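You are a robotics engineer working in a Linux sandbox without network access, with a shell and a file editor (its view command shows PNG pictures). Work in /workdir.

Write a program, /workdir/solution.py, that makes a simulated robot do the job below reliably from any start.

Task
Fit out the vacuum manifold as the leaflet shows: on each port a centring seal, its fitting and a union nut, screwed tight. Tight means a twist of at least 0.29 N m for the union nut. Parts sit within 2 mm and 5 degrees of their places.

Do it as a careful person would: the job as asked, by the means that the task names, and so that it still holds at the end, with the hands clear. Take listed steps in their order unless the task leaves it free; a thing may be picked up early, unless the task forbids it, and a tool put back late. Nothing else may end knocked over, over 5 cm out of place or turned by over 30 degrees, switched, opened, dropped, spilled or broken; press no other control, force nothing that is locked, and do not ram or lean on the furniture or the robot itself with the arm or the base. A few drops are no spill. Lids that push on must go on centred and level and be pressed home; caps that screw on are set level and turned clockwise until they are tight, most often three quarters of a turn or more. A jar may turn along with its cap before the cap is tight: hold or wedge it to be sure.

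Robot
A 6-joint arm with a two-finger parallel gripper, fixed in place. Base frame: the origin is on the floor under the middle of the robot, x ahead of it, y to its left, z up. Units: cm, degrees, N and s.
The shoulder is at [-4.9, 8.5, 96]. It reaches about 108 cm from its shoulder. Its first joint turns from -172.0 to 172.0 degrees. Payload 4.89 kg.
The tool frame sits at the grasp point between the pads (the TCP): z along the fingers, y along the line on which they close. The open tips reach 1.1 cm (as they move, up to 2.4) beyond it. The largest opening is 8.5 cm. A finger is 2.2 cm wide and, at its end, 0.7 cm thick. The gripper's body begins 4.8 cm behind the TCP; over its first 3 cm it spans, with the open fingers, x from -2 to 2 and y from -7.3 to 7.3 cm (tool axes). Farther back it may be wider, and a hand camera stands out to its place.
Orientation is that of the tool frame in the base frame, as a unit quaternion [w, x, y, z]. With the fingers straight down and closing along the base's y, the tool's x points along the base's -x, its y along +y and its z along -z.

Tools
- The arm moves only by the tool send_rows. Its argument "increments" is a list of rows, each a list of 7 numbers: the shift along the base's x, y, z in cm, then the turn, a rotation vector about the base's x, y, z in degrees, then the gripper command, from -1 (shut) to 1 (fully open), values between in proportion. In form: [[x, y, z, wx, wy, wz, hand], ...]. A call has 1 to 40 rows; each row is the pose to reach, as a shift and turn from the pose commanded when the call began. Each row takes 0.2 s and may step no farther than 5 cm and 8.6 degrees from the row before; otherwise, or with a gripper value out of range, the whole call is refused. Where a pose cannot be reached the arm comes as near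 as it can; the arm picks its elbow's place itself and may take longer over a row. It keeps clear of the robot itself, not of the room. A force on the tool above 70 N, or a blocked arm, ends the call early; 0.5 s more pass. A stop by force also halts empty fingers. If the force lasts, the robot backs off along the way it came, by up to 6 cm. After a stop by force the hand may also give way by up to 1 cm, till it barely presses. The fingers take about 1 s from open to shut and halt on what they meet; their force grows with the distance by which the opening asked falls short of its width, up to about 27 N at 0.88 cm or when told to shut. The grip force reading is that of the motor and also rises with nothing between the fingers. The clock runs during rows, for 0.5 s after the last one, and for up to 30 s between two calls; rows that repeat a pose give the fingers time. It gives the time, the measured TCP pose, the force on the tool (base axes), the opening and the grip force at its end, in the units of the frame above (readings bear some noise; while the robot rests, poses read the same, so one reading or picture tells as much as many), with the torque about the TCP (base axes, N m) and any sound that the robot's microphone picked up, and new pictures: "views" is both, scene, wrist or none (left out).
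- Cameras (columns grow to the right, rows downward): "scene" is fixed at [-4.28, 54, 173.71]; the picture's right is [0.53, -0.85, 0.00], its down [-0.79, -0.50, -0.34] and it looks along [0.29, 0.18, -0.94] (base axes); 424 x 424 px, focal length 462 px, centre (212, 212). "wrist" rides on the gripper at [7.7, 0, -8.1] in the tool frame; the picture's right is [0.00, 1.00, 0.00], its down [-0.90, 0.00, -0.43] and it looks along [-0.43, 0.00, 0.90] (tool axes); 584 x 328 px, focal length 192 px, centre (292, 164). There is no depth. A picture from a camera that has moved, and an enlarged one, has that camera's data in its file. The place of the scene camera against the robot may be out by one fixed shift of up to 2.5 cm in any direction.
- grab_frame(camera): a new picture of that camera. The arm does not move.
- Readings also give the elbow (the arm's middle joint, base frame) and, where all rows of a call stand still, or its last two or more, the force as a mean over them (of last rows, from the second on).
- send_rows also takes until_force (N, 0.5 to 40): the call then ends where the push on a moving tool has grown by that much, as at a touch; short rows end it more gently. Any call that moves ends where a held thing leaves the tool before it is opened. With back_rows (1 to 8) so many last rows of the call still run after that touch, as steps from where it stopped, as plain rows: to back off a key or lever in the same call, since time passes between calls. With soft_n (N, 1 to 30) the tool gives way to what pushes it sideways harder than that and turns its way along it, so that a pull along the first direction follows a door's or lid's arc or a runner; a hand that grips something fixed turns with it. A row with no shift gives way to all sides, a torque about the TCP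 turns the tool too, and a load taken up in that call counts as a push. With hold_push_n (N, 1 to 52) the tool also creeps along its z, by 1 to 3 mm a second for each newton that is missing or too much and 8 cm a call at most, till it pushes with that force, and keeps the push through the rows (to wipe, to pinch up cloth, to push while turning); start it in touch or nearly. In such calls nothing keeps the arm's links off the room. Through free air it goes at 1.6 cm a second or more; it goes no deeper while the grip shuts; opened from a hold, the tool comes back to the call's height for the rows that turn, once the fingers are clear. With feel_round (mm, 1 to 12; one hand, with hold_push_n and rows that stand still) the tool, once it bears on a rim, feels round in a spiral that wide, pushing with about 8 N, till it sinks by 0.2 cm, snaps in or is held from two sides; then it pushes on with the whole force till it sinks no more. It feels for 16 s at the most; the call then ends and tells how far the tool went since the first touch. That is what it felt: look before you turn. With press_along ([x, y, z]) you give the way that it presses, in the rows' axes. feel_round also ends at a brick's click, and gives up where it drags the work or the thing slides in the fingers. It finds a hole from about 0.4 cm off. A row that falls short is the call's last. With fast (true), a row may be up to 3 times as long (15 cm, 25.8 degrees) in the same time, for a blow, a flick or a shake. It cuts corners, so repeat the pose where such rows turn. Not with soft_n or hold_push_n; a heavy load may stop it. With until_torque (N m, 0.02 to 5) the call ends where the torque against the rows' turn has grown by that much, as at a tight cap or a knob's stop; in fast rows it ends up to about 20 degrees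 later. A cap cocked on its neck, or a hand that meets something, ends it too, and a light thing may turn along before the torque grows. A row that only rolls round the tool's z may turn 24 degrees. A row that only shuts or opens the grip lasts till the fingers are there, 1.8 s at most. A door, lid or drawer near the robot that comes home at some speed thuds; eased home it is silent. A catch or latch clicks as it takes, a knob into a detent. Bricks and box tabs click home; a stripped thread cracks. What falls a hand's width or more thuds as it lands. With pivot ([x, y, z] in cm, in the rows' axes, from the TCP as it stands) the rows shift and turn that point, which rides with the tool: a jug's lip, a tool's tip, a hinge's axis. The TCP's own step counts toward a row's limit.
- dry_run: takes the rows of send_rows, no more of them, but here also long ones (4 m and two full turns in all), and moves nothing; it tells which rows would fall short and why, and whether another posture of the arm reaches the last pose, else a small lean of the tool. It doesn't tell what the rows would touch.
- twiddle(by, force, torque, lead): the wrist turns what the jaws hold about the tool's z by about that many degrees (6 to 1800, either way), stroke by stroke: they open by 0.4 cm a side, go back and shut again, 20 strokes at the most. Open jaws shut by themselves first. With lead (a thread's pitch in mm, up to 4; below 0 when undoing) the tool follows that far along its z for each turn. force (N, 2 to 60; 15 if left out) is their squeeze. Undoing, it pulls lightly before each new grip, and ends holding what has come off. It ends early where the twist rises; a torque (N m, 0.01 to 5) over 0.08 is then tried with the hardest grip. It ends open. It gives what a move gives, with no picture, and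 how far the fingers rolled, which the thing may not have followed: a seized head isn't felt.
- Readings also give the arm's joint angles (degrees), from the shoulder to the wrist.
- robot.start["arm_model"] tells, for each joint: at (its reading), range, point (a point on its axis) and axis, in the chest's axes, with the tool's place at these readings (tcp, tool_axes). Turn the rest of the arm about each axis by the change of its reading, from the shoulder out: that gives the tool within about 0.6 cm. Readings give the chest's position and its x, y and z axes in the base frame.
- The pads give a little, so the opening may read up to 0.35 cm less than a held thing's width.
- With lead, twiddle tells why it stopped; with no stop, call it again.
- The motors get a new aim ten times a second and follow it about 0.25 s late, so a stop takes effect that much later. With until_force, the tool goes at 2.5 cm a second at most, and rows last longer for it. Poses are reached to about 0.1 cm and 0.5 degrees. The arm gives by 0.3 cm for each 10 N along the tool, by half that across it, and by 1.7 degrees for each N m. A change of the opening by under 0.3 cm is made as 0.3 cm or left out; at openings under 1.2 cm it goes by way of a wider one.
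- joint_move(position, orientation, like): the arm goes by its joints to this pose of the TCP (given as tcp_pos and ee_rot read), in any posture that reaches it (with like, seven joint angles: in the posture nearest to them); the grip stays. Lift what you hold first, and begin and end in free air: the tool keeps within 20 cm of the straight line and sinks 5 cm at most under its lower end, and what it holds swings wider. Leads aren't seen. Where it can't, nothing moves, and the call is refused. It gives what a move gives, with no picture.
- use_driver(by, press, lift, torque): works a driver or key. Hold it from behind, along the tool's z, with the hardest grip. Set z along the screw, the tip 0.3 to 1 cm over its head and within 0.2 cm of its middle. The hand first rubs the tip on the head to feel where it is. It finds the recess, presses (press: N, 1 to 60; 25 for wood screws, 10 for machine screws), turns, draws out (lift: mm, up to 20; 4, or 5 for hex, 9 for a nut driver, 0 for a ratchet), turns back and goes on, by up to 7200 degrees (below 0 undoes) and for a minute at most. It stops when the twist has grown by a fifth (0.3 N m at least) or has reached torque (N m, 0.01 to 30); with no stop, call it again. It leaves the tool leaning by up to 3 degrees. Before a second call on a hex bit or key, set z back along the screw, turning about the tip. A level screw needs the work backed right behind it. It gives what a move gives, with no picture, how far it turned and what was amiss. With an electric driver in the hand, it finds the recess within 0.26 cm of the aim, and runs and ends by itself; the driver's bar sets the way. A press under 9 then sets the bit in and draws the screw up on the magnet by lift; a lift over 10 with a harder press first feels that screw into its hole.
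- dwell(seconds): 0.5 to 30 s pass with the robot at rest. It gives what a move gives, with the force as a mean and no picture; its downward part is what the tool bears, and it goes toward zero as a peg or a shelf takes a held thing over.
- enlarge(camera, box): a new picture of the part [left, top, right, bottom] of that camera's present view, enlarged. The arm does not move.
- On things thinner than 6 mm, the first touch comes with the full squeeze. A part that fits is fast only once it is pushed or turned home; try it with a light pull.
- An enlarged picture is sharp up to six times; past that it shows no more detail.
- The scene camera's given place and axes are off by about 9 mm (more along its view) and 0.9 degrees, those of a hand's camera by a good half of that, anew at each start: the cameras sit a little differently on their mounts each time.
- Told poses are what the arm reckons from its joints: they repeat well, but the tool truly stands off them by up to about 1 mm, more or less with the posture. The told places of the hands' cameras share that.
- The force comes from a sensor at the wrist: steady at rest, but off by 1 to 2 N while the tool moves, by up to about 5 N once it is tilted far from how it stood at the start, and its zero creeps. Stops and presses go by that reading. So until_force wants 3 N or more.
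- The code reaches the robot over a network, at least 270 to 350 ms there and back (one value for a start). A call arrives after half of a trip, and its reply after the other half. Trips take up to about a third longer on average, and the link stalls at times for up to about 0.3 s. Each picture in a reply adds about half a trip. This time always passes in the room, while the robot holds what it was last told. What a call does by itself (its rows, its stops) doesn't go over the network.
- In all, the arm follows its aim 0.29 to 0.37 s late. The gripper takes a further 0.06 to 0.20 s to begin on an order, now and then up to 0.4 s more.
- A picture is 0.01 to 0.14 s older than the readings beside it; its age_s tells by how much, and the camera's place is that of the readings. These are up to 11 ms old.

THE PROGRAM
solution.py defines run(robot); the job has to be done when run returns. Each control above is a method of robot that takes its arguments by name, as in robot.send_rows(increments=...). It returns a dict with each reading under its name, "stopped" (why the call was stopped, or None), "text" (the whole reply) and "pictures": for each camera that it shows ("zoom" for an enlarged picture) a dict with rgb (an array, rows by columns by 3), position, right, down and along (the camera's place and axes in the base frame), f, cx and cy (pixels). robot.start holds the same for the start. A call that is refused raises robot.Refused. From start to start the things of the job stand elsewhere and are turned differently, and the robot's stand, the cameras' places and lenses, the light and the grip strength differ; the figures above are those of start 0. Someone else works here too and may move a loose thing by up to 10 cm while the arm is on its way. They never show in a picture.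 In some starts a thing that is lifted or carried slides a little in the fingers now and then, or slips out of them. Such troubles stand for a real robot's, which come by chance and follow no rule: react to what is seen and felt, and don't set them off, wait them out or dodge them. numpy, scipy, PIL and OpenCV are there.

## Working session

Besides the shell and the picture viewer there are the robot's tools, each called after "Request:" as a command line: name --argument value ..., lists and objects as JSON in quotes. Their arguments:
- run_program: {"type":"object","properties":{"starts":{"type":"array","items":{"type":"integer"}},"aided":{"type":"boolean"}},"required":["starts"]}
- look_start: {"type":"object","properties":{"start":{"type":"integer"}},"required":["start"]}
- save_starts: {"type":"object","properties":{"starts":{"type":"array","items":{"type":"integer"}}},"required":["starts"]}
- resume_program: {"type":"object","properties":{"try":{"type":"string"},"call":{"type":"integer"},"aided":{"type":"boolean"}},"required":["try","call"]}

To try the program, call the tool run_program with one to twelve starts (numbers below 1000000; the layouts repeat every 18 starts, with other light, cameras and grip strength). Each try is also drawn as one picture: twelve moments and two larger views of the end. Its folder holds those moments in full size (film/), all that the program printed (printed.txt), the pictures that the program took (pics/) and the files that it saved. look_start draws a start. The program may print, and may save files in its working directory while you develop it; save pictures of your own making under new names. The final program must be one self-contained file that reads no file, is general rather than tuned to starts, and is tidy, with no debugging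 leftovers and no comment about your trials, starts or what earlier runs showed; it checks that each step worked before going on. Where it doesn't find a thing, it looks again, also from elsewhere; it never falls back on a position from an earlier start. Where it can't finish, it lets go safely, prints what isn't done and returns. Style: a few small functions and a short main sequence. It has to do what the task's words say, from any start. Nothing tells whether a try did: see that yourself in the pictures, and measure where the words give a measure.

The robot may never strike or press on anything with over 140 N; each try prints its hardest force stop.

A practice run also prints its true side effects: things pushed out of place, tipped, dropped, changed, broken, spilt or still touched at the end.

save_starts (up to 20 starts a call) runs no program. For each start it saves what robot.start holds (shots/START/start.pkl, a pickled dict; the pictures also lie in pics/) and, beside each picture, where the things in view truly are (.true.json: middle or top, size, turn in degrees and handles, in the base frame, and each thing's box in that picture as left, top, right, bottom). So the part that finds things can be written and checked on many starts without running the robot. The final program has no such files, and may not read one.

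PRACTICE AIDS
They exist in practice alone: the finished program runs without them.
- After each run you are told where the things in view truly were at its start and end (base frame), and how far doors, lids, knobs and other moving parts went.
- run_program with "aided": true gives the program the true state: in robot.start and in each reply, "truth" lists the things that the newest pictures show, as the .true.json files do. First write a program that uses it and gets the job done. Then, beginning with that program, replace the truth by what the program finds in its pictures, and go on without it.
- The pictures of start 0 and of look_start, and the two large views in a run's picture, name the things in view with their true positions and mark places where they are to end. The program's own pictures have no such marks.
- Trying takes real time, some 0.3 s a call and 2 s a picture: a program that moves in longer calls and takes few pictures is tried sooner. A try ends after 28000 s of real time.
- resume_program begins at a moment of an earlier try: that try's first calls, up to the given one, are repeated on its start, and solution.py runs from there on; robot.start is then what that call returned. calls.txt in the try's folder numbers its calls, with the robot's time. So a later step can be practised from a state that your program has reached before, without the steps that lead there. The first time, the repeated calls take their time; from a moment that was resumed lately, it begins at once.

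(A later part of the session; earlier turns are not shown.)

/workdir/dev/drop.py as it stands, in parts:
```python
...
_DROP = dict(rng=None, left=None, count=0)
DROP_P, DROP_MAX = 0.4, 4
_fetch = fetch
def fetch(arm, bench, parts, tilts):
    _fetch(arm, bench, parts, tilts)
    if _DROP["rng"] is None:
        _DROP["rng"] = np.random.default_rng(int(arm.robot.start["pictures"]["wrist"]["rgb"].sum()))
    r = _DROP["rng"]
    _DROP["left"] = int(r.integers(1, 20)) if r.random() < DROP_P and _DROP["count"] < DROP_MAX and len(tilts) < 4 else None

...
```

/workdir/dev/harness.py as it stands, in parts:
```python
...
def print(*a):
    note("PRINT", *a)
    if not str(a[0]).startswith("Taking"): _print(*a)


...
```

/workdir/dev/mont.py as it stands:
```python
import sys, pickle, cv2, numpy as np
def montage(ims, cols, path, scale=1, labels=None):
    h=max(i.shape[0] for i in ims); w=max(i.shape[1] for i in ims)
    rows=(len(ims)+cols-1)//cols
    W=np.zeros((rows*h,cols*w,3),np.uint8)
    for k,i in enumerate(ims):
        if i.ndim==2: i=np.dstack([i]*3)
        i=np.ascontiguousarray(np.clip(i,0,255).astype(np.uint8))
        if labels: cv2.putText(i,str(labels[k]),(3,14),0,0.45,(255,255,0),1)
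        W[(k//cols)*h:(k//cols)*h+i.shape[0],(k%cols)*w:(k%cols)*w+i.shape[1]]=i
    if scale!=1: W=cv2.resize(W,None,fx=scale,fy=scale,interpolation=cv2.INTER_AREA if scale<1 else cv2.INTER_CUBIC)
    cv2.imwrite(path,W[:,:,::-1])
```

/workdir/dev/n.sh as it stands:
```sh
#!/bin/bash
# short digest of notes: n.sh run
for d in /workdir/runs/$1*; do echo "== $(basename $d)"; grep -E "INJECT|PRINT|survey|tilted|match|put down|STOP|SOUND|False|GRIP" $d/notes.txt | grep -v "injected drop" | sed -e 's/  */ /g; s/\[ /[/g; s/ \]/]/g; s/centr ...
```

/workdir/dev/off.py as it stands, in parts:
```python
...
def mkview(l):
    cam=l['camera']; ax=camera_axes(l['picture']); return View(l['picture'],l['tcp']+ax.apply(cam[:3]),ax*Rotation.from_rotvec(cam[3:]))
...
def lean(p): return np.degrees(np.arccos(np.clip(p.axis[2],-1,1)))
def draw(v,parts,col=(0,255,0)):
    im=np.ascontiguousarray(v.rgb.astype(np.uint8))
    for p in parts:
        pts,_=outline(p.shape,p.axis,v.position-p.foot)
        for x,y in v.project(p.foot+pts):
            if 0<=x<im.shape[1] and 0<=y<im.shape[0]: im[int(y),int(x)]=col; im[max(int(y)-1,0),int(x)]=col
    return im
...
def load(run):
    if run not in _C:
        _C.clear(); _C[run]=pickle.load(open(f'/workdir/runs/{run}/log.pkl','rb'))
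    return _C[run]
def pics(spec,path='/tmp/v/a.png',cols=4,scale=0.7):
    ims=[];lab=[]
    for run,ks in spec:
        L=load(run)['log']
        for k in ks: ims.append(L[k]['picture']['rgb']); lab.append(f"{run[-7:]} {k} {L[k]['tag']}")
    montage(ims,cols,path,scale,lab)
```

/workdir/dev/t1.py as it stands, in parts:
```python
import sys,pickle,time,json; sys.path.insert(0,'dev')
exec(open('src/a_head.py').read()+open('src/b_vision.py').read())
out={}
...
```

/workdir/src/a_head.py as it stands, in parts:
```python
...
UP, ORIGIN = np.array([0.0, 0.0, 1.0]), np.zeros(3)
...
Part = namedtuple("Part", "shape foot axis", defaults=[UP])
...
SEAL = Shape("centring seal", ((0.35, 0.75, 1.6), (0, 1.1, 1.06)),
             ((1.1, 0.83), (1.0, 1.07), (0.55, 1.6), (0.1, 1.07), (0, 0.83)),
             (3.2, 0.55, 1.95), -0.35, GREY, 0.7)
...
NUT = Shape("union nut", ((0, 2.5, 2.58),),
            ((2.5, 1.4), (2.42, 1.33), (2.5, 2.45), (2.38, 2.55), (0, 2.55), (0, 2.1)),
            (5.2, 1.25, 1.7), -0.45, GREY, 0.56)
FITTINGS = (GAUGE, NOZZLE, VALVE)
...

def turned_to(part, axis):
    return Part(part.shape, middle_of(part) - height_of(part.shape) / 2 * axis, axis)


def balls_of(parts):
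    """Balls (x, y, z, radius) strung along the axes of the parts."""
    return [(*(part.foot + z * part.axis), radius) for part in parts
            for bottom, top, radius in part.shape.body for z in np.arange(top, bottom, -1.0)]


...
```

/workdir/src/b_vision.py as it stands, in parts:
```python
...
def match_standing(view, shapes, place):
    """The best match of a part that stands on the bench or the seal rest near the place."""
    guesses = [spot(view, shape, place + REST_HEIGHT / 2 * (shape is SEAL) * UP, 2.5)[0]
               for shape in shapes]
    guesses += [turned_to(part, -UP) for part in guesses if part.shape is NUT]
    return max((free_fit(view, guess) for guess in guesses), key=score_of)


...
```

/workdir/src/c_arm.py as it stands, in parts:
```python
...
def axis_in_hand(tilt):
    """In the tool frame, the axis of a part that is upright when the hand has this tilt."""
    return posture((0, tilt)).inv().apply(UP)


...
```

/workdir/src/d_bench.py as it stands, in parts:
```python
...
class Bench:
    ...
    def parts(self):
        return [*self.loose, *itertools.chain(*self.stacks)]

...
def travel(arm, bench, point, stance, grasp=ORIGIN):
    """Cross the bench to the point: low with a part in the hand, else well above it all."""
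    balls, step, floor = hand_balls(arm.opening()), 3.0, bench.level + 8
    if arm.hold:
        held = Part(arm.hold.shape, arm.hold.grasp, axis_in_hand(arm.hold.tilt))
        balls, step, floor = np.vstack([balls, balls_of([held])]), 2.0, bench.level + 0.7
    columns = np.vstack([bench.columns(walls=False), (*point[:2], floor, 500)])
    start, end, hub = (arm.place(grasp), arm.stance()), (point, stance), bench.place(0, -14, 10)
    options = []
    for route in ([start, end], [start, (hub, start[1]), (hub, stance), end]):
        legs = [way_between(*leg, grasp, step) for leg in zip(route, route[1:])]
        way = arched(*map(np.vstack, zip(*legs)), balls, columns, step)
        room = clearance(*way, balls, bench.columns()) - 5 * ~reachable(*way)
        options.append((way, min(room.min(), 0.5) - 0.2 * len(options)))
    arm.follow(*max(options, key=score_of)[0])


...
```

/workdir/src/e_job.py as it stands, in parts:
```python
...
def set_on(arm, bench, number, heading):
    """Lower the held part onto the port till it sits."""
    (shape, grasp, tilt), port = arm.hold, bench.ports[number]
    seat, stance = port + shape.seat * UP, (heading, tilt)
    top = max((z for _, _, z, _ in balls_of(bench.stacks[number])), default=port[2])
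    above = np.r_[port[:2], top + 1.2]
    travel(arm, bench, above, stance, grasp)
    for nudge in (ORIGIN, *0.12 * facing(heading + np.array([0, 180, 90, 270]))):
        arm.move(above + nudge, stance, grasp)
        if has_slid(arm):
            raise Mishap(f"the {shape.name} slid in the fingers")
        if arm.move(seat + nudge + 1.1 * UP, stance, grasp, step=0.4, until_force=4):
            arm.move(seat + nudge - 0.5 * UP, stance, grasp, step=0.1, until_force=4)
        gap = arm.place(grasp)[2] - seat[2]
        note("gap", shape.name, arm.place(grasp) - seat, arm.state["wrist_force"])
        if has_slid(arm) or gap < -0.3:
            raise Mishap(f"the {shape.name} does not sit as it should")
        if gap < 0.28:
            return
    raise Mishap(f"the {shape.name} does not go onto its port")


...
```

View /workdir/runs/019_start42/film.png

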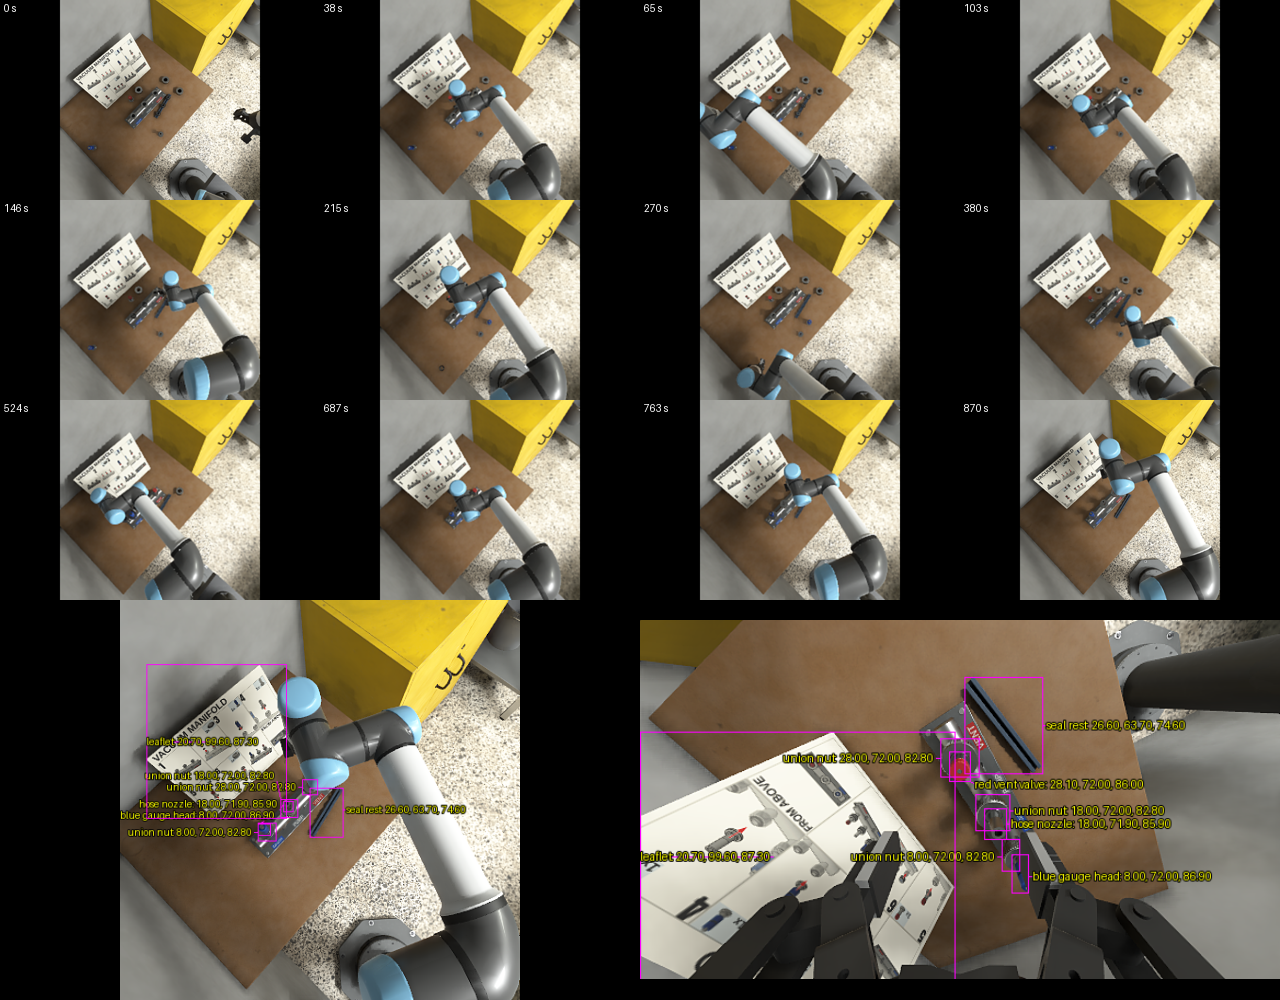

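```bash
cd /workdir && sed -n 1,200p runs/019_start42/notes.txt | sed -n '/c94/,/c136/p' | cut -c1-170 | head -20; cat > /tmp/a.py <<'EOF'
exec(open('/workdir/dev/off.py').read())
d=load('019_start42')
for t in d['trace'][96:112]:
    print(t[:2],t[2],t[3],t[5],t[6],t[7],[(x['name'][-5:],x['centre'],x['tilt']) for x in (t[8] or []) if x['name'] in('blue gauge head','centring seal') and (x['centre'][0]<10 or x['name'][0]=='b')])
ks=[k for k,l in enumerate(d['log']) if 96<=l['call']<=117]
pics([('019_start42',ks[:8])])
EOF
python /tmp/a.py
```

```text
(97, 'send_rows') 170.0 [28.05, 71.94, 90.1] 3.96 None None [(' seal', [8.0, 72.0, 83.0], 0), (' head', [-23.6, 78.4, 77.7], 0)]
(98, 'send_rows') 175.7 [-23.5, 78.25, 88.2] 3.96 None None [(' seal', [8.0, 72.0, 83.0], 0), (' head', [-23.6, 78.4, 77.7], 0)]
(99, 'enlarge') None None None None None [(' seal', [8.0, 72.0, 83.0], 0), (' head', [-23.6, 78.4, 77.7], 0)]
(100, 'send_rows') 177.9 [-23.41, 78.29, 88.2] 3.96 None None [(' seal', [8.0, 72.0, 83.0], 0), (' head', [-23.6, 78.4, 77.7], 0)]
(101, 'send_rows') 182.9 [-23.44, 78.27, 78.73] 3.96 None None [(' seal', [8.0, 72.0, 83.0], 0), (' head', [-23.6, 78.4, 77.7], 0)]
(102, 'send_rows') 184.7 [-23.43, 78.27, 78.75] 2.41 None None [(' seal', [8.0, 72.0, 83.0], 0), (' head', [-23.6, 78.4, 77.7], 0)]
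(103, 'send_rows') 190.4 [7.99, 71.8, 89.45] 2.41 None None [(' seal', [-19.1, 56.4, 75.0], 148), (' head', [7.9, 74.9, 86.1], 44)]
(104, 'send_rows') 191.9 [8.11, 71.82, 89.46] 2.41 None None [(' seal', [-19.9, 56.3, 74.5], 180), (' head', [8.0, 75.0, 86.2], 45)]
(105, 'enlarge') None None None None None [(' seal', [-19.9, 56.3, 74.5], 180), (' head', [7.9, 75.0, 86.2], 45)]
(106, 'send_rows') 198.4 [21.25, 53.55, 83.48] 2.41 None None [(' seal', [-19.9, 56.3, 74.5], 180), (' head', [21.1, 53.6, 78.9], 3)]
(107, 'enlarge') None None None None None [(' seal', [-19.9, 56.3, 74.5], 180), (' head', [21.1, 53.6, 78.9], 3)]
(108, 'send_rows') 202.2 [21.0, 53.04, 84.73] 2.41 None None [(' seal', [-19.9, 56.3, 74.5], 180), (' head', [20.9, 53.0, 80.2], 2)]
(109, 'enlarge') None None None None None [(' seal', [-19.9, 56.3, 74.5], 180), (' head', [20.9, 53.0, 80.2], 2)]
(110, 'send_rows') 207.6 [21.02, 53.07, 82.3] 2.41 stopped in row 19: the force on the tool changed by as much as was asked; the commanded pose now lies on the row's line, as far along as the tool got None [(' seal', [-19.9, 56.3, 74.5], 180), (' head', [20.9, 53.0, 77.8], 2)]
(111, 'send_rows') 209.3 [21.02, 53.07, 82.3] 3.99 None None [(' seal', [-19.9, 56.3, 74.5], 180), (' head', [20.7, 53.1, 77.7], 0)]
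(112, 'send_rows') 210.9 [21.07, 53.06, 87.28] 3.99 None None [(' seal', [-19.9, 56.3, 74.5], 180), (' head', [20.7, 53.1, 77.7], 0)]
```

View /tmp/v/a.png

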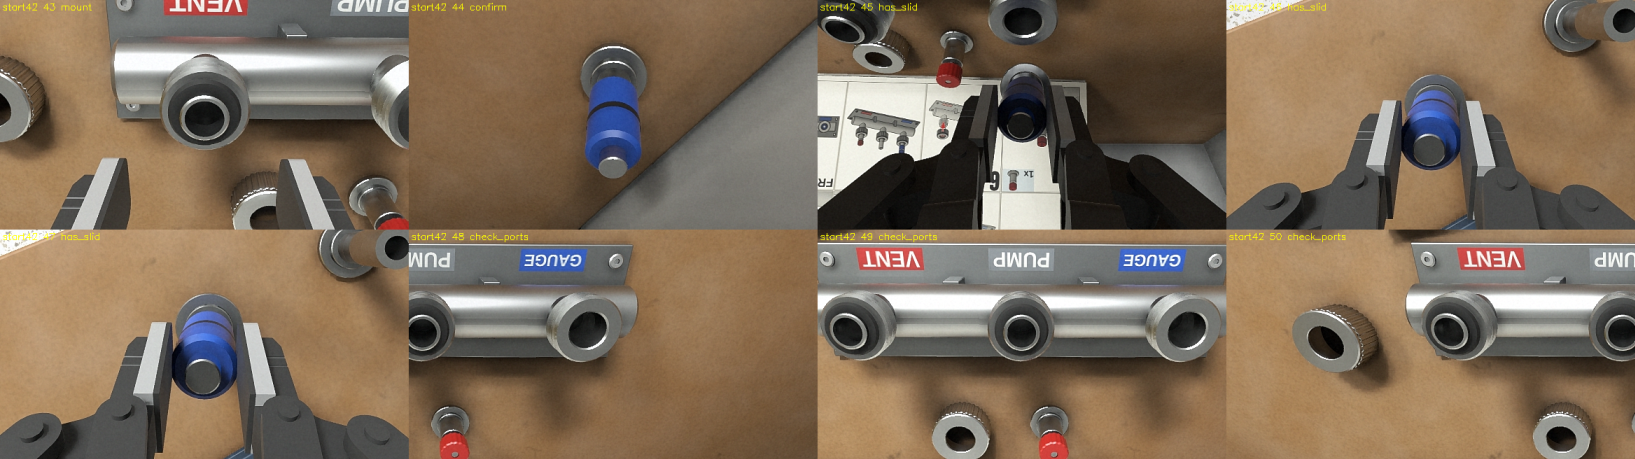

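```bash
cd /workdir && cat > /tmp/a.py <<'EOF'
exec(open('/workdir/dev/off.py').read())
d=load('019_start40'); ims=[]
for k in (28,29,30):
    l=d['log'][k]; v=mkview(l); p,s=match_standing(v,(SEAL,*FITTINGS,NUT),l['point']-2*UP); print(k,p.shape.name,s,lean(p),p.foot); ims+= [v.rgb.astype(np.uint8),draw(v,[p])]
montage(ims,2,'/tmp/v/a.png',0.8)
EOF
python /tmp/a.py; grep -E "confirm|seated" runs/019_start40/notes.txt | cut -c1-140
```

```text
28 union nut 1.1820046874709553 1.4540770977554571 [36.64 82.12 74.14]
29 union nut 0.7744010701357393 1.2263406699521904 [28.73 56.59 73.97]
30 union nut 0.7423106902901411 0.9889790997384043 [42.06 56.32 73.62]
[92 c54] confirm centring seal [ 0.07 -0.04 -0.05] [0. 0. 1.] 1.07
[114 c66] seated centring seal True [0.02 0.05 0.05] 0.97 1.13
[120 c69] confirm centring seal [ 0.04 -0.01 -0.04] [ 0.   -0.01  1.  ] 1.07
[142 c81] seated centring seal True [ 0.04 -0.04  0.08] 1.29 1.12
[148 c84] confirm centring seal [ 0.08 -0.07  0.  ] [0.01 0.01 1.  ] 1.08
[169 c96] seated centring seal True [-0.03 -0.04 -0.03] 0.26 1.13
[176 c99] confirm blue gauge head [0.03 0.02 0.07] [0.01 0.   1.  ] 1.18
[201 c111] seated blue gauge head True [ 0.02 -0.03  0.17] 0.47 1.12
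[206 c114] confirm hose nozzle [ 0.01 -0.07  0.09] [0. 0. 1.] 1.14
[231 c126] seated hose nozzle True [-0.   -0.1   0.13] 0.47 1.09
[237 c129] confirm red vent valve [ 0.06 -0.04 -0.05] [ 0.02 -0.01  1.  ] 1.18
[254 c139] seated blue gauge head True [ 0.02 -0.01  0.1 ] 0.47 1.16
[254 c139] seated hose nozzle True [-0.   -0.05  0.16] 0.2 1.02
[254 c139] seated red vent valve False [-0.48 -0.22  0.4 ] 6.7 0.2
[254 c139] seated centring seal True [-0.02  0.03 -0.01] 1.32 1.1
[295 c158] confirm red vent valve [ 0.01  0.11 -0.06] [ 0.   -0.03  1.  ] 1.18
[319 c170] seated red vent valve True [-0.06  0.04 -0.04] 0.89 1.19
[326 c173] confirm union nut [ 0.04 -0.05  0.02] [ 0.01 -0.01  1.  ] 1.07
[467 c222] seated union nut True [-0.08  0.07 -0.07] 1.02 0.78
[475 c225] confirm union nut [-0.04 -0.09  0.06] [0.   0.01 1.  ] 1.14
[611 c275] seated union nut True [ 0.06  0.07 -0.01] 1.5 0.8
[619 c278] confirm union nut [-0.    0.06 -0.04] [ 0.   -0.02  1.  ] 1.09
[742 c319] seated union nut True [ 0.04 -0.07  0.03] 1.13 0.75
```

View /tmp/v/a.png

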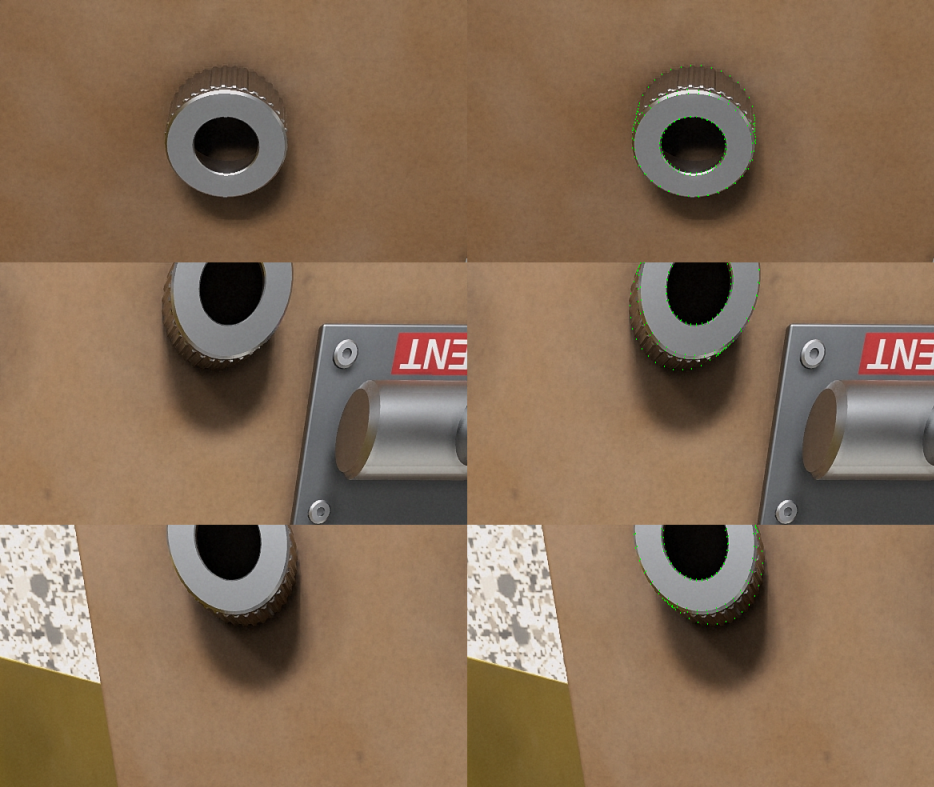

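```bash
cd /workdir && python - <<'EOF'
p='src/a_head.py'; s=open(p).read()
s=s.replace('''def turned_to(part, axis):''','''def sag_of(shape):
    """The room to leave under a carried part, should it slide in the fingers."""
    return shape.pinch[1] / 2


def turned_to(part, axis):''')
open(p,'w').write(s)
p='src/d_bench.py'; s=open(p).read()
s=s.replace('''        held = Part(arm.hold.shape, arm.hold.grasp, axis_in_hand(arm.hold.tilt))
        balls, step, floor = np.vstack([balls, balls_of([held])]), 2.0, bench.level + 0.7
''','''        shape, axis = arm.hold.shape, axis_in_hand(arm.hold.tilt)
        held = [Part(shape, arm.hold.grasp - sag * axis, axis) for sag in (0, sag_of(shape))]
        balls, step = np.vstack([balls, balls_of(held)]), 2.0
        floor = bench.level + 0.7 - sag_of(shape)
''')
open(p,'w').write(s)
p='src/e_job.py'; s=open(p).read()
s=s.replace("above = np.r_[port[:2], top + 1.2]","above = np.r_[port[:2], top + 1.2 + sag_of(shape)]")
open(p,'w').write(s)
p='dev/drop.py'; s=open(p).read()
s=s.replace("DROP_P, DROP_MAX = 0.4, 4","DROP_P, DROP_MAX = 0.3, 2").replace("r.integers(1, 20)) if r.random() < DROP_P and","r.integers(3, 18)) if r.random() < (0.1 if parts[0].shape is SEAL else 0.45) and")
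open(p,'w').write(s)
p='dev/n.sh'; s=open(p).read()
s=s.replace('| grep -v "injected drop"','| grep -vE "injected drop|stroke|seated (blue|nozz|hose|red)"')
open(p,'w').write(s)
EOF
dev/build.sh dev/harness.py dev/drop.py
```

```text
1242 solution.py
```

Request:
run_program --starts '[44,45,46,47,48,49,50,51]' --aided true

```text
start 44: the program ran to its end; ended at 998 s after 358 calls; force stops 0; side effects: none; picture: runs/020_start44/film.png
truly, at the start (base frame, cm): centring seal middle [5.2, 55.1, 75.7], turned -1.0 degrees; blue gauge head middle [-8.4, 63.3, 77.7], turned 48.0 degrees; centring seal middle [11.7, 54.9, 75.7], turned -1.0 degrees; hose nozzle middle [-7.8, 74.1, 76.7], turned -85.0 degrees; centring seal middle [18.2, 54.8, 75.7], turned -1.0 degrees; red vent valve middle [4.0, 45.6, 76.8], turned 128.0 degrees; union nut middle [36.7, 61.9, 75.2], turned -3.0 degrees; union nut middle [35.6, 76.2, 75.2], turned -169.0 degrees; union nut middle [29.3, 52.7, 75.2], turned 34.0 degrees; seal rest middle [11.7, 54.9, 74.6], turned -1.0 degrees
truly, at the end (base frame, cm): 
Stopped, as a centring seal is nowhere to be seen. Not done: centring seal on port 1, blue gauge head on port 1, red vent valve on port 3, union nut on port 1, union nut on port 2, union nut on port 3.

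start 45: the program ran to its end; ended at 1621 s after 727 calls; force stops 0; side effects: none; picture: runs/020_start45/film.png
truly, at the start (base frame, cm): centring seal middle [9.6, 63.9, 75.7], turned 9.0 degrees; blue gauge head middle [-19.5, 89.4, 77.7], turned -174.0 degrees; centring seal middle [16.0, 64.9, 75.7], turned 9.0 degrees; hose nozzle middle [-0.6, 63.6, 76.7], turned -80.0 degrees; centring seal middle [22.5, 65.8, 75.7], turned 9.0 degrees; red vent valve middle [-14.8, 79.5, 76.8], turned 41.0 degrees; union nut middle [9.6, 74.9, 75.2], turned 168.0 degrees; union nut middle [33.2, 63.9, 75.2], turned -138.0 degrees; union nut middle [37.4, 77.0, 75.2], turned 178.0 degrees; seal rest middle [16.0, 64.9, 74.6], turned 9.0 degrees
truly, at the end (base frame, cm): blue gauge head middle [3.0, 82.0, 86.9], turned 141.0 degrees; hose nozzle middle [13.1, 82.0, 85.9], turned -82.0 degrees; red vent valve middle [23.0, 82.0, 86.0], turned 23.0 degrees; union nut middle [23.0, 82.0, 82.8], turned 47.0 degrees; union nut middle [3.0, 82.0, 82.8], turned 130.0 degrees; union nut middle [13.0, 82.0, 82.8], turned 85.0 degrees; seal rest middle [16.0, 64.4, 74.6], turned 11.0 degrees; leaflet middle [10.3, 106.6, 87.3], turned 9.0 degrees
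The manifold is fitted out.

start 46: the program ran to its end; ended at 2574 s after 786 calls; force stops 0; side effects: vm nozzle on the floor; vm seal2 on the floor; vm nut2 on the floor; picture: runs/020_start46/film.png
truly, at the start (base frame, cm): centring seal middle [27.5, 39.0, 75.7], turned -30.0 degrees; blue gauge head middle [24.7, 78.9, 77.7], turned 20.0 degrees; centring seal middle [33.1, 35.7, 75.7], turned -30.0 degrees; hose nozzle middle [28.2, 65.7, 76.7], turned -91.0 degrees; centring seal middle [38.7, 32.4, 75.7], turned -30.0 degrees; red vent valve middle [39.1, 44.4, 76.8], turned -111.0 degrees; union nut middle [71.9, 28.2, 75.2], turned 157.0 degrees; union nut middle [51.7, 54.5, 75.2], turned -15.0 degrees; union nut middle [47.1, 29.0, 75.2], turned 8.0 degrees; seal rest middle [33.1, 35.7, 74.6], turned -30.0 degrees
truly, at the end (base frame, cm): blue gauge head middle [38.9, 55.9, 86.9], turned -9.0 degrees; red vent valve middle [53.1, 41.8, 86.0], turned -139.0 degrees; union nut middle [38.9, 55.9, 82.8], turned 63.0 degrees; union nut middle [51.7, 54.5, 75.2], turned -15.0 degrees; seal rest middle [33.1, 35.7, 74.6], turned -30.0 degrees; leaflet middle [68.3, 61.2, 87.3], turned -43.0 degrees
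Stopped, as too much went wrong. Not done: centring seal on port 2, hose nozzle on port 2, union nut on port 2, union nut on port 3.

start 47: the program ran to its end; ended at 1303 s after 649 calls; force stops 0; side effects: none; picture: runs/020_start47/film.png
truly, at the start (base frame, cm): centring seal middle [9.9, 62.0, 75.7], turned -3.0 degrees; blue gauge head middle [-14.5, 72.6, 77.7], turned 132.0 degrees; centring seal middle [16.4, 61.6, 75.7], turned -3.0 degrees; hose nozzle middle [2.3, 60.2, 76.7], turned 156.0 degrees; centring seal middle [22.9, 61.3, 75.7], turned -3.0 degrees; red vent valve middle [-10.5, 88.5, 76.8], turned -35.0 degrees; union nut middle [16.2, 69.6, 75.2], turned -4.0 degrees; union nut middle [9.8, 85.5, 75.2], turned -20.0 degrees; union nut middle [34.4, 73.0, 75.2], turned -115.0 degrees; seal rest middle [16.4, 61.6, 74.6], turned -3.0 degrees
truly, at the end (base frame, cm): centring seal middle [13.0, 77.0, 83.0], turned 85.0 degrees; blue gauge head middle [-14.5, 72.6, 77.7], turned 132.0 degrees; centring seal middle [3.0, 77.0, 83.0], turned 92.0 degrees; hose nozzle middle [2.3, 60.2, 76.7], turned 156.0 degrees; centring seal middle [14.9, 73.6, 75.1], turned 83.0 degrees; red vent valve middle [-10.5, 88.5, 76.8], turned -35.0 degrees; union nut middle [16.2, 69.6, 75.2], turned -4.0 degrees; union nut middle [9.8, 85.5, 75.2], turned -20.0 degrees; union nut middle [34.4, 73.0, 75.2], turned -115.0 degrees; seal rest middle [16.4, 61.6, 74.6], turned -3.0 degrees; leaflet middle [16.5, 103.7, 87.3], turned 9.0 degrees
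Stopped, as too much went wrong. Not done: centring seal on port 3, blue gauge head on port 1, hose nozzle on port 2, red vent valve on port 3, union nut on port 1, union nut on port 2, union nut on port 3.

start 48: the program ran to its end; ended at 1114 s after 482 calls; force stops 0; side effects: none; picture: runs/020_start48/film.png
truly, at the start (base frame, cm): centring seal middle [14.0, 57.6, 75.7], turned 4.0 degrees; blue gauge head middle [-9.4, 50.1, 77.7], turned -109.0 degrees; centring seal middle [20.5, 58.1, 75.7], turned 4.0 degrees; hose nozzle middle [3.5, 50.9, 76.7], turned -50.0 degrees; centring seal middle [27.0, 58.6, 75.7], turned 4.0 degrees; red vent valve middle [-15.4, 74.7, 76.8], turned -161.0 degrees; union nut middle [36.0, 46.7, 75.2], turned 53.0 degrees; union nut middle [23.3, 47.2, 75.2], turned -171.0 degrees; union nut middle [36.4, 56.4, 75.2], turned 1.0 degrees; seal rest middle [20.5, 58.1, 74.6], turned 4.0 degrees
truly, at the end (base frame, cm): blue gauge head middle [3.0, 67.0, 86.9], turned -123.0 degrees; hose nozzle middle [13.0, 66.9, 85.9], turned -38.0 degrees; red vent valve middle [23.0, 67.1, 86.0], turned -177.0 degrees; union nut middle [13.0, 67.0, 82.8], turned -36.0 degrees; union nut middle [3.0, 67.0, 82.8], turned 96.0 degrees; union nut middle [23.0, 67.0, 82.8], turned -85.0 degrees; seal rest middle [20.5, 58.1, 74.6], turned 4.0 degrees; leaflet middle [4.3, 93.1, 87.3], turned -9.0 degrees
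The manifold is fitted out.

start 49: the program ran to its end; ended at 2672 s after 851 calls; force stops 0; side effects: none; picture: runs/020_start49/film.png
truly, at the start (base frame, cm): centring seal middle [4.8, 52.1, 75.7], turned -9.0 degrees; blue gauge head middle [-30.1, 71.5, 77.7], turned 166.0 degrees; centring seal middle [11.2, 51.1, 75.7], turned -9.0 degrees; hose nozzle middle [-15.4, 51.9, 76.7], turned -105.0 degrees; centring seal middle [17.6, 50.0, 75.7], turned -9.0 degrees; red vent valve middle [-38.6, 72.9, 76.8], turned -98.0 degrees; union nut middle [29.8, 82.3, 75.2], turned 135.0 degrees; union nut middle [-2.6, 74.1, 75.2], turned 154.0 degrees; union nut middle [29.4, 67.2, 75.2], turned 142.0 degrees; seal rest middle [11.2, 51.1, 74.6], turned -9.0 degrees
truly, at the end (base frame, cm): centring seal middle [13.0, 67.0, 83.0], turned -89.0 degrees; blue gauge head middle [-3.6, 46.2, 75.5], turned 168.0 degrees; centring seal middle [3.0, 67.0, 83.0], turned -80.0 degrees; hose nozzle middle [-7.9, 44.8, 75.3], turned 167.0 degrees; centring seal middle [-7.0, 67.0, 83.0], turned 148.0 degrees; red vent valve middle [-38.6, 72.9, 76.8], turned -98.0 degrees; union nut middle [29.8, 82.3, 75.2], turned 135.0 degrees; union nut middle [-2.6, 74.1, 75.2], turned 154.0 degrees; union nut middle [29.4, 67.2, 75.2], turned 142.0 degrees; seal rest middle [11.2, 51.1, 74.6], turned -9.0 degrees
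Stopped, as too much went wrong. Not done: blue gauge head on port 1, hose nozzle on port 2, red vent valve on port 3, union nut on port 1, union nut on port 2, union nut on port 3.

start 50: the program ran to its end; ended at 1388 s after 549 calls; force stops 1, the hardest at 70 N; side effects: none; picture: runs/020_start50/film.png
truly, at the start (base frame, cm): centring seal middle [5.2, 49.5, 75.7], turned -3.0 degrees; blue gauge head middle [-8.0, 65.9, 77.7], turned -113.0 degrees; centring seal middle [11.7, 49.2, 75.7], turned -3.0 degrees; hose nozzle middle [-15.5, 49.0, 76.7], turned 128.0 degrees; centring seal middle [18.2, 48.8, 75.7], turned -3.0 degrees; red vent valve middle [-7.7, 47.5, 76.8], turned -134.0 degrees; union nut middle [29.3, 41.1, 75.2], turned 62.0 degrees; union nut middle [47.2, 58.9, 75.2], turned -18.0 degrees; union nut middle [41.1, 82.2, 75.2], turned -60.0 degrees
truly, at the end (base frame, cm): blue gauge head middle [3.0, 62.0, 86.9], turned -121.0 degrees; hose nozzle middle [13.0, 62.1, 85.9], turned 111.0 degrees; red vent valve middle [23.0, 62.1, 86.0], turned -157.0 degrees; union nut middle [3.0, 62.0, 82.8], turned 121.0 degrees; union nut middle [13.0, 62.0, 82.8], turned -98.0 degrees; union nut middle [23.0, 62.0, 82.8], turned -143.0 degrees; seal rest middle [11.7, 49.2, 74.6], turned -3.0 degrees; leaflet middle [11.9, 89.6, 87.3], turned 3.0 degrees
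The manifold is fitted out.

start 51: the program ran to its end; ended at 925 s after 391 calls; force stops 0; side effects: none; picture: runs/020_start51/film.png
truly, at the start (base frame, cm): centring seal middle [16.3, 61.6, 75.7], turned -38.0 degrees; blue gauge head middle [-2.0, 60.0, 77.7], turned 88.0 degrees; centring seal middle [21.4, 57.6, 75.7], turned -38.0 degrees; hose nozzle middle [-13.7, 83.9, 76.7], turned 94.0 degrees; centring seal middle [26.5, 53.6, 75.7], turned -38.0 degrees; red vent valve middle [-11.1, 55.0, 76.8], turned -129.0 degrees; union nut middle [39.5, 59.3, 75.2], turned -154.0 degrees; union nut middle [27.3, 80.5, 75.2], turned 99.0 degrees; union nut middle [45.7, 75.3, 75.2], turned 155.0 degrees
truly, at the end (base frame, cm): centring seal middle [13.0, 72.0, 83.0], turned -88.0 degrees; blue gauge head middle [3.0, 72.0, 86.9], turned -47.0 degrees; centring seal middle [23.0, 72.0, 83.0], turned -93.0 degrees; hose nozzle middle [12.5, 50.2, 75.3], turned -163.0 degrees; red vent valve middle [-11.1, 55.0, 76.8], turned -129.0 degrees; union nut middle [39.5, 59.3, 75.2], turned -154.0 degrees; union nut middle [27.3, 80.5, 75.2], turned 99.0 degrees; union nut middle [45.7, 75.3, 75.2], turned 155.0 degrees; seal rest middle [21.4, 57.6, 74.6], turned -38.0 degrees
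truly, parts that move: left yellow solvent cabinet door turns from 0 (shut) to 105 (open) degrees: 0 at the start, 0 to 0 on the way, 0 at the end
Stopped, as a hose nozzle is nowhere to be seen. Not done: hose nozzle on port 2, red vent valve on port 3, union nut on port 1, union nut on port 2, union nut on port 3.
```

```bash
cd /workdir; dev/n.sh 020_start44; dev/n.sh 020_start45; dev/n.sh 020_start48;  dev/n.sh 020_start50; dev/n.sh 020_start51
```

```text
== 020_start44
[82 c51] survey 0 loose 9 stacks [0, 0, 0] missing [] rest 66 pics 15
[245 c133] STOP stopped in row 18: the held thing left the tool
[249 c133] PRINT stopped in row 18: the held thing left the tool.
[338 c167] match added red valve [14.19 56.56 76.1] [-0.11 -0.99 0.09] 0.91 pic 65
[338 c167] survey 0 loose 4 stacks [2, 2, 1] missing [] rest 121 pics 18
[338 c167] true tilted red valve [14.2, 56.6, 76.2] 82
[338 c167] GRIP red valve [14.49 59.33 75.85] endwise [-3.73 0.] room [0.82]
[358 c173] put down red valve [-2.06 48.06 74.06] [92.46 0.] 0.0
[463 c209] match no red valve [-2.09 47.99 75.42] [0.99 0.04 -0.15] 0.7 pic 84
[463 c209] survey 0 loose 3 stacks [2, 2, 1] missing ['red valve'] rest 138 pics 18
[463 c209] true tilted red valve [-2.1, 48.0, 75.5] 98
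[475 c214] seated seal False [0.62 -0.01 1.41] 5.23 0.34
[598 c242] match added red valve [-2.03 47.96 75.6] [0.99 0.03 -0.11] 0.72 pic 103
[598 c242] match no blue gauge [1.45 67.65 84.65] [-0.1 0.04 0.99] 0.61 pic 90
[598 c242] survey 35 loose 4 stacks [0, 2, 1] missing ['seal', 'blue gauge'] rest 134 pics 19
[598 c242] true tilted red valve [-2.1, 48.0, 75.5] 98
[598 c242] GRIP red valve [-4.81 47.88 75.89] [180.74 40.] room [3.29]
[624 c248] put down red valve [-2.06 48.06 74.06] [92.46 -59.39] -59.39
[632 c251] put down red valve [-2.06 48.06 74.06] [92.46 -60.] -62.43
[650 c261] seated seal False [1.05 -0.58 1.59] 3.88 0.57
[752 c289] match no blue gauge [15.41 76.35 73.76] [0.1 -0.37 0.93] 0.61 pic 128
[752 c289] survey 0 loose 4 stacks [0, 2, 1] missing ['seal', 'blue gauge'] rest 164 pics 19
[752 c289] true tilted blue gauge [15.5, 75.6, 75.5] 96
[766 c294] seated seal False [1.1 -0.14 0.88] 9.2 0.57
[874 c324] survey 35 loose 4 stacks [0, 2, 1] missing ['seal', 'blue gauge'] rest 165 pics 21
[874 c324] true tilted blue gauge [15.5, 75.6, 75.5] 96
[887 c329] seated seal False [0.75 -0.2 1.33] 11.33 0.51
[915 c343] match added nut [36.64 61.87 75.31] [0. 0. 1.] 0.83 pic 163
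[988 c357] match no seal [4.41 66.06 86.79] [0.17 -0.07 0.98] 0.6 pic 152
[988 c357] survey -35 loose 4 stacks [0, 2, 1] missing ['seal', 'blue gauge'] rest 154 pics 19
[988 c357] true tilted blue gauge [15.5, 75.6, 75.5] 96
[988 c357] PRINT Stopped, as a seal is nowhere to be seen. Not done: centring seal on port 1, blue gauge on port 1, red valve on port 3, nut on port 1
== 020_start45
[85 c53] survey 0 loose 9 stacks [0, 0, 0] missing [] rest 59 pics 15
[127 c74] INJECT drop seal [13.84 80.55 84.69]
[139 c82] seated seal False [-0.33 -0.51 1.5] 14.09 0.49
[139 c82] seated seal False [-0.84 -0.29 0.85] 5.78 0.57
[177 c103] survey 0 loose 8 stacks [1, 0, 0] missing [] rest 110 pics 18
[228 c130] PRINT the seal does not sit as it should.
[228 c130] put down seal [-8.02 69. 74.06] [96.63 -3.83] -3.83
[251 c140] seated seal False [-1.03 -0.3 1.22] 11.05 0.57
[287 c159] survey 0 loose 7 stacks [1, 1, 0] missing [] rest 129 pics 16
[334 c180] INJECT drop blue gauge [-1.89 83.55 88.01]
[436 c218] match added blue gauge [-8.65 88.42 75.55] [-0.04 0.99 -0.1] 0.85 pic 104
[436 c218] survey 0 loose 6 stacks [1, 1, 1] missing [] rest 133 pics 21
[436 c218] true tilted blue gauge [-8.6, 88.4, 75.5] 96
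[436 c218] GRIP blue gauge [-8.51 84.74 75.91] [90.74 25.] room [2.68]
[457 c224] put down blue gauge [-11.02 63. 75.89] [-60.08 26.08] 121.08
[575 c267] match added blue gauge [-9.04 59.68 75.73] [0.48 -0.87 -0.04] 0.89 pic 128
[575 c267] survey 0 loose 6 stacks [1, 1, 1] missing [] rest 131 pics 22
[575 c267] true tilted blue gauge [-9.1, 59.8, 75.5] 96
[575 c267] GRIP blue gauge [-10.83 62.92 75.87] [119.76 25.] room [3.7]
[598 c273] put down blue gauge [-11.02 63. 74.06] [59.92 -60.] -69.45
[654 c302] survey 0 loose 6 stacks [1, 1, 1] missing [] rest 132 pics 15
[742 c341] PRINT the red valve slid in the fingers.
[742 c341] put down red valve [0.98 69. 74.06] [89.18 -0.9] -0.9
[794 c367] survey 0 loose 4 stacks [2, 2, 1] missing [] rest 134 pics 13
[816 c376] PRINT the red valve slid in the fingers.
[816 c376] put down red valve [0.98 69. 74.06] [89.18 -0.59] -0.59
[870 c402] survey 0 loose 4 stacks [2, 2, 1] missing [] rest 134 pics 13
[892 c411] PRINT the red valve slid in the fingers.
[892 c411] put down red valve [0.98 69. 74.06] [89.18 -1.38] -1.38
[946 c437] survey 0 loose 4 stacks [2, 2, 1] missing [] rest 131 pics 13
[968 c446] PRINT the red valve slid in the fingers.
[968 c446] put down red valve [0.98 69. 74.06] [89.18 -1.08] -1.08
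[1021 c472] survey 0 loose 4 stacks [2, 2, 1] missing [] rest 132 pics 13
[1044 c481] PRINT the red valve slid in the fingers.
[1044 c481] put down red valve [0.98 69. 74.06] [89.18 -0.67] -0.67
[1097 c507] survey 0 loose 4 stacks [2, 2, 1] missing [] rest 133 pics 13
[1618 c726] PRINT The manifold is fitted out.
== 020_start48
[80 c53] survey 0 loose 9 stacks [0, 0, 0] missing [] rest 49 pics 17
[193 c110] PRINT the blue gauge does not sit as it should.
[193 c110] put down blue gauge [13.07 48.02 73.97] [74.77 1.38] 1.38
[247 c138] survey 0 loose 6 stacks [1, 1, 1] missing [] rest 106 pics 15
[326 c174] INJECT drop red valve [12.03 69.2 92.82]
[369 c198] survey 0 loose 4 stacks [2, 2, 1] missing [] rest 101 pics 13
[388 c204] INJECT drop red valve [19.96 67.95 90.82]
[464 c235] match added red valve [-2.99 74.66 75.53] [-0.57 0.81 -0.14] 0.99 pic 103
[464 c235] survey 0 loose 4 stacks [2, 2, 1] missing [] rest 107 pics 16
[464 c235] true tilted red valve [-3.0, 74.6, 75.5] 98
[464 c235] GRIP red valve [-1.38 72.4 75.93] [-53.91 0.] room [2.76]
[487 c242] put down red valve [13.07 48.02 75.8] [74.77 -4.29] -99.29
[496 c245] put down red valve [13.07 48.02 75.8] [74.77 2.59] -92.41
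[597 c282] match added red valve [12.3 45.25 75.54] [-0.26 -0.95 -0.15] 0.81 pic 119
[597 c282] survey 0 loose 4 stacks [2, 2, 1] missing [] rest 114 pics 18
[597 c282] true tilted red valve [12.3, 45.3, 75.5] 98
[597 c282] GRIP red valve [13.04 47.92 75.95] [74.78 40.] room [6.59]
[618 c288] put down red valve [13.07 48.02 73.97] [54.77 -56.34] -56.34
[669 c315] survey 0 loose 4 stacks [2, 2, 1] missing [] rest 112 pics 14
[1111 c481] PRINT The manifold is fitted out.
== 020_start50
[86 c51] survey 0 loose 9 stacks [0, 0, 0] missing [] rest 101 pics 15
[222 c117] PRINT the fingers missed the nozzle.
[269 c141] survey 0 loose 5 stacks [2, 1, 1] missing [] rest 172 pics 14
[286 c147] INJECT drop nozzle [-14.46 44.15 81.95]
[371 c182] STOP stopped in row 24: the force on the tool passed its limit at 70 N (the readings are from after the stop)
[381 c182] PRINT stopped in row 24: the force on the tool passed its limit at 70 N (the readings are from after the stop).
[478 c218] match added nozzle [-20.87 51.64 75.56] [-0.93 -0.35 -0.14] 0.7 pic 96
[478 c218] survey 0 loose 5 stacks [2, 1, 1] missing [] rest 172 pics 20
[478 c218] true tilted nozzle [-20.7, 51.7, 75.3] 100
[478 c218] GRIP nozzle [-18.37 52.59 75.94] [19.26 0.] room [2.]
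[497 c224] put down nozzle [33.96 51.95 75.93] [56.83 -12.37] -107.37
[506 c226] put down nozzle [33.96 51.95 75.93] [56.83 -4.65] -99.65
[602 c264] match added nozzle [22.86 62.64 77.03] [0.04 -0.14 0.99] 0.8 pic 122
[602 c264] survey 0 loose 5 stacks [2, 1, 1] missing [] rest 168 pics 19
[602 c264] true tilted nozzle [32.6, 49.5, 75.3] 100
[613 c267] PRINT the nozzle is no longer where it was.
[702 c302] match added nozzle [32.32 49.9 75.77] [-0.58 -0.76 -0.29] 0.72 pic 138
[702 c302] survey 0 loose 5 stacks [2, 1, 1] missing [] rest 173 pics 19
[702 c302] true tilted nozzle [32.6, 49.5, 75.3] 100
[702 c302] GRIP nozzle [33.89 51.96 76.56] [51.89 40.] room [1.87]
[721 c308] put down nozzle [33.96 51.95 74.1] [56.83 -60.] -60.06
[778 c336] survey 0 loose 5 stacks [2, 1, 1] missing [] rest 179 pics 15
[827 c357] INJECT drop red valve [-6.06 48.29 76.8]
[874 c381] survey 0 loose 4 stacks [2, 2, 1] missing [] rest 166 pics 13
[1386 c548] PRINT The manifold is fitted out.
== 020_start51
[81 c51] survey 0 loose 9 stacks [0, 0, 0] missing [] rest 69 pics 15
[178 c102] INJECT drop blue gauge [-0.99 62.33 81.24]
[279 c139] match added blue gauge [-10.17 96.55 75.6] [0.36 -0.93 -0.07] 0.85 pic 59
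[279 c139] survey 0 loose 6 stacks [1, 1, 1] missing [] rest 132 pics 20
[279 c139] true tilted blue gauge [-10.2, 96.7, 75.5] 96
[279 c139] GRIP blue gauge [-11.5 99.99 75.86] [101.56 25.] room [0.03]
[302 c145] put down blue gauge [9.99 53. 74.04] [59.33 -60.] -69.9
[361 c173] survey 0 loose 6 stacks [1, 1, 1] missing [] rest 132 pics 15
[409 c194] INJECT drop nozzle [9.67 73.48 91.99]
[500 c230] match added nozzle [4.67 82.32 76.2] [0.78 -0.57 -0.28] 0.73 pic 100
[500 c230] survey 0 loose 5 stacks [2, 1, 1] missing [] rest 134 pics 19
[500 c230] true tilted nozzle [4.4, 82.1, 75.3] 100
[500 c230] GRIP nozzle [2.58 83.85 76.95] [143.24 0.] room [2.27]
[517 c236] put down nozzle [12.99 53. 75.87] [76.23 -13.72] -108.72
[525 c238] put down nozzle [12.99 53. 75.87] [76.23 -2.23] -97.23
[619 c276] match added nozzle [12.08 50.39 75.61] [-0.24 -0.94 -0.25] 0.72 pic 122
[619 c276] survey 0 loose 5 stacks [2, 1, 1] missing [] rest 136 pics 19
[619 c276] true tilted nozzle [12.5, 50.3, 75.3] 100
[619 c276] GRIP nozzle [12.74 52.92 76.28] [76.46 40.] room [9.35]
[637 c282] put down nozzle [12.99 53. 74.04] [36.23 -60.] -66.1
[644 c285] put down nozzle [12.99 53. 75.87] [76.23 23.18] -71.82
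[741 c323] match no nozzle [12.08 50.32 75.95] [-0.24 -0.92 -0.32] 0.68 pic 144
[741 c323] match no nozzle [27.35 52.82 75.73] [-0.79 0.61 0.01] 0.61 pic 147
[741 c323] survey 0 loose 4 stacks [2, 1, 1] missing ['nozzle'] rest 132 pics 19
[741 c323] true tilted nozzle [12.5, 50.2, 75.3] 100
[828 c357] match no nozzle [12.17 50.3 75.75] [-0.32 -0.92 -0.21] 0.69 pic 164
[828 c357] survey 35 loose 4 stacks [2, 1, 1] missing ['nozzle'] rest 132 pics 20
[828 c357] true tilted nozzle [12.5, 50.2, 75.3] 100
[919 c390] match no nozzle [12.05 50.31 76.05] [-0.25 -0.91 -0.33] 0.65 pic 183
[919 c390] survey -35 loose 4 stacks [2, 1, 1] missing ['nozzle'] rest 112 pics 19
[919 c390] true tilted nozzle [12.5, 50.2, 75.3] 100
[919 c390] PRINT Stopped, as a nozzle is nowhere to be seen. Not done: hose nozzle on port 2, red valve on port 3, nut on port 1, union nut on port 2,
```

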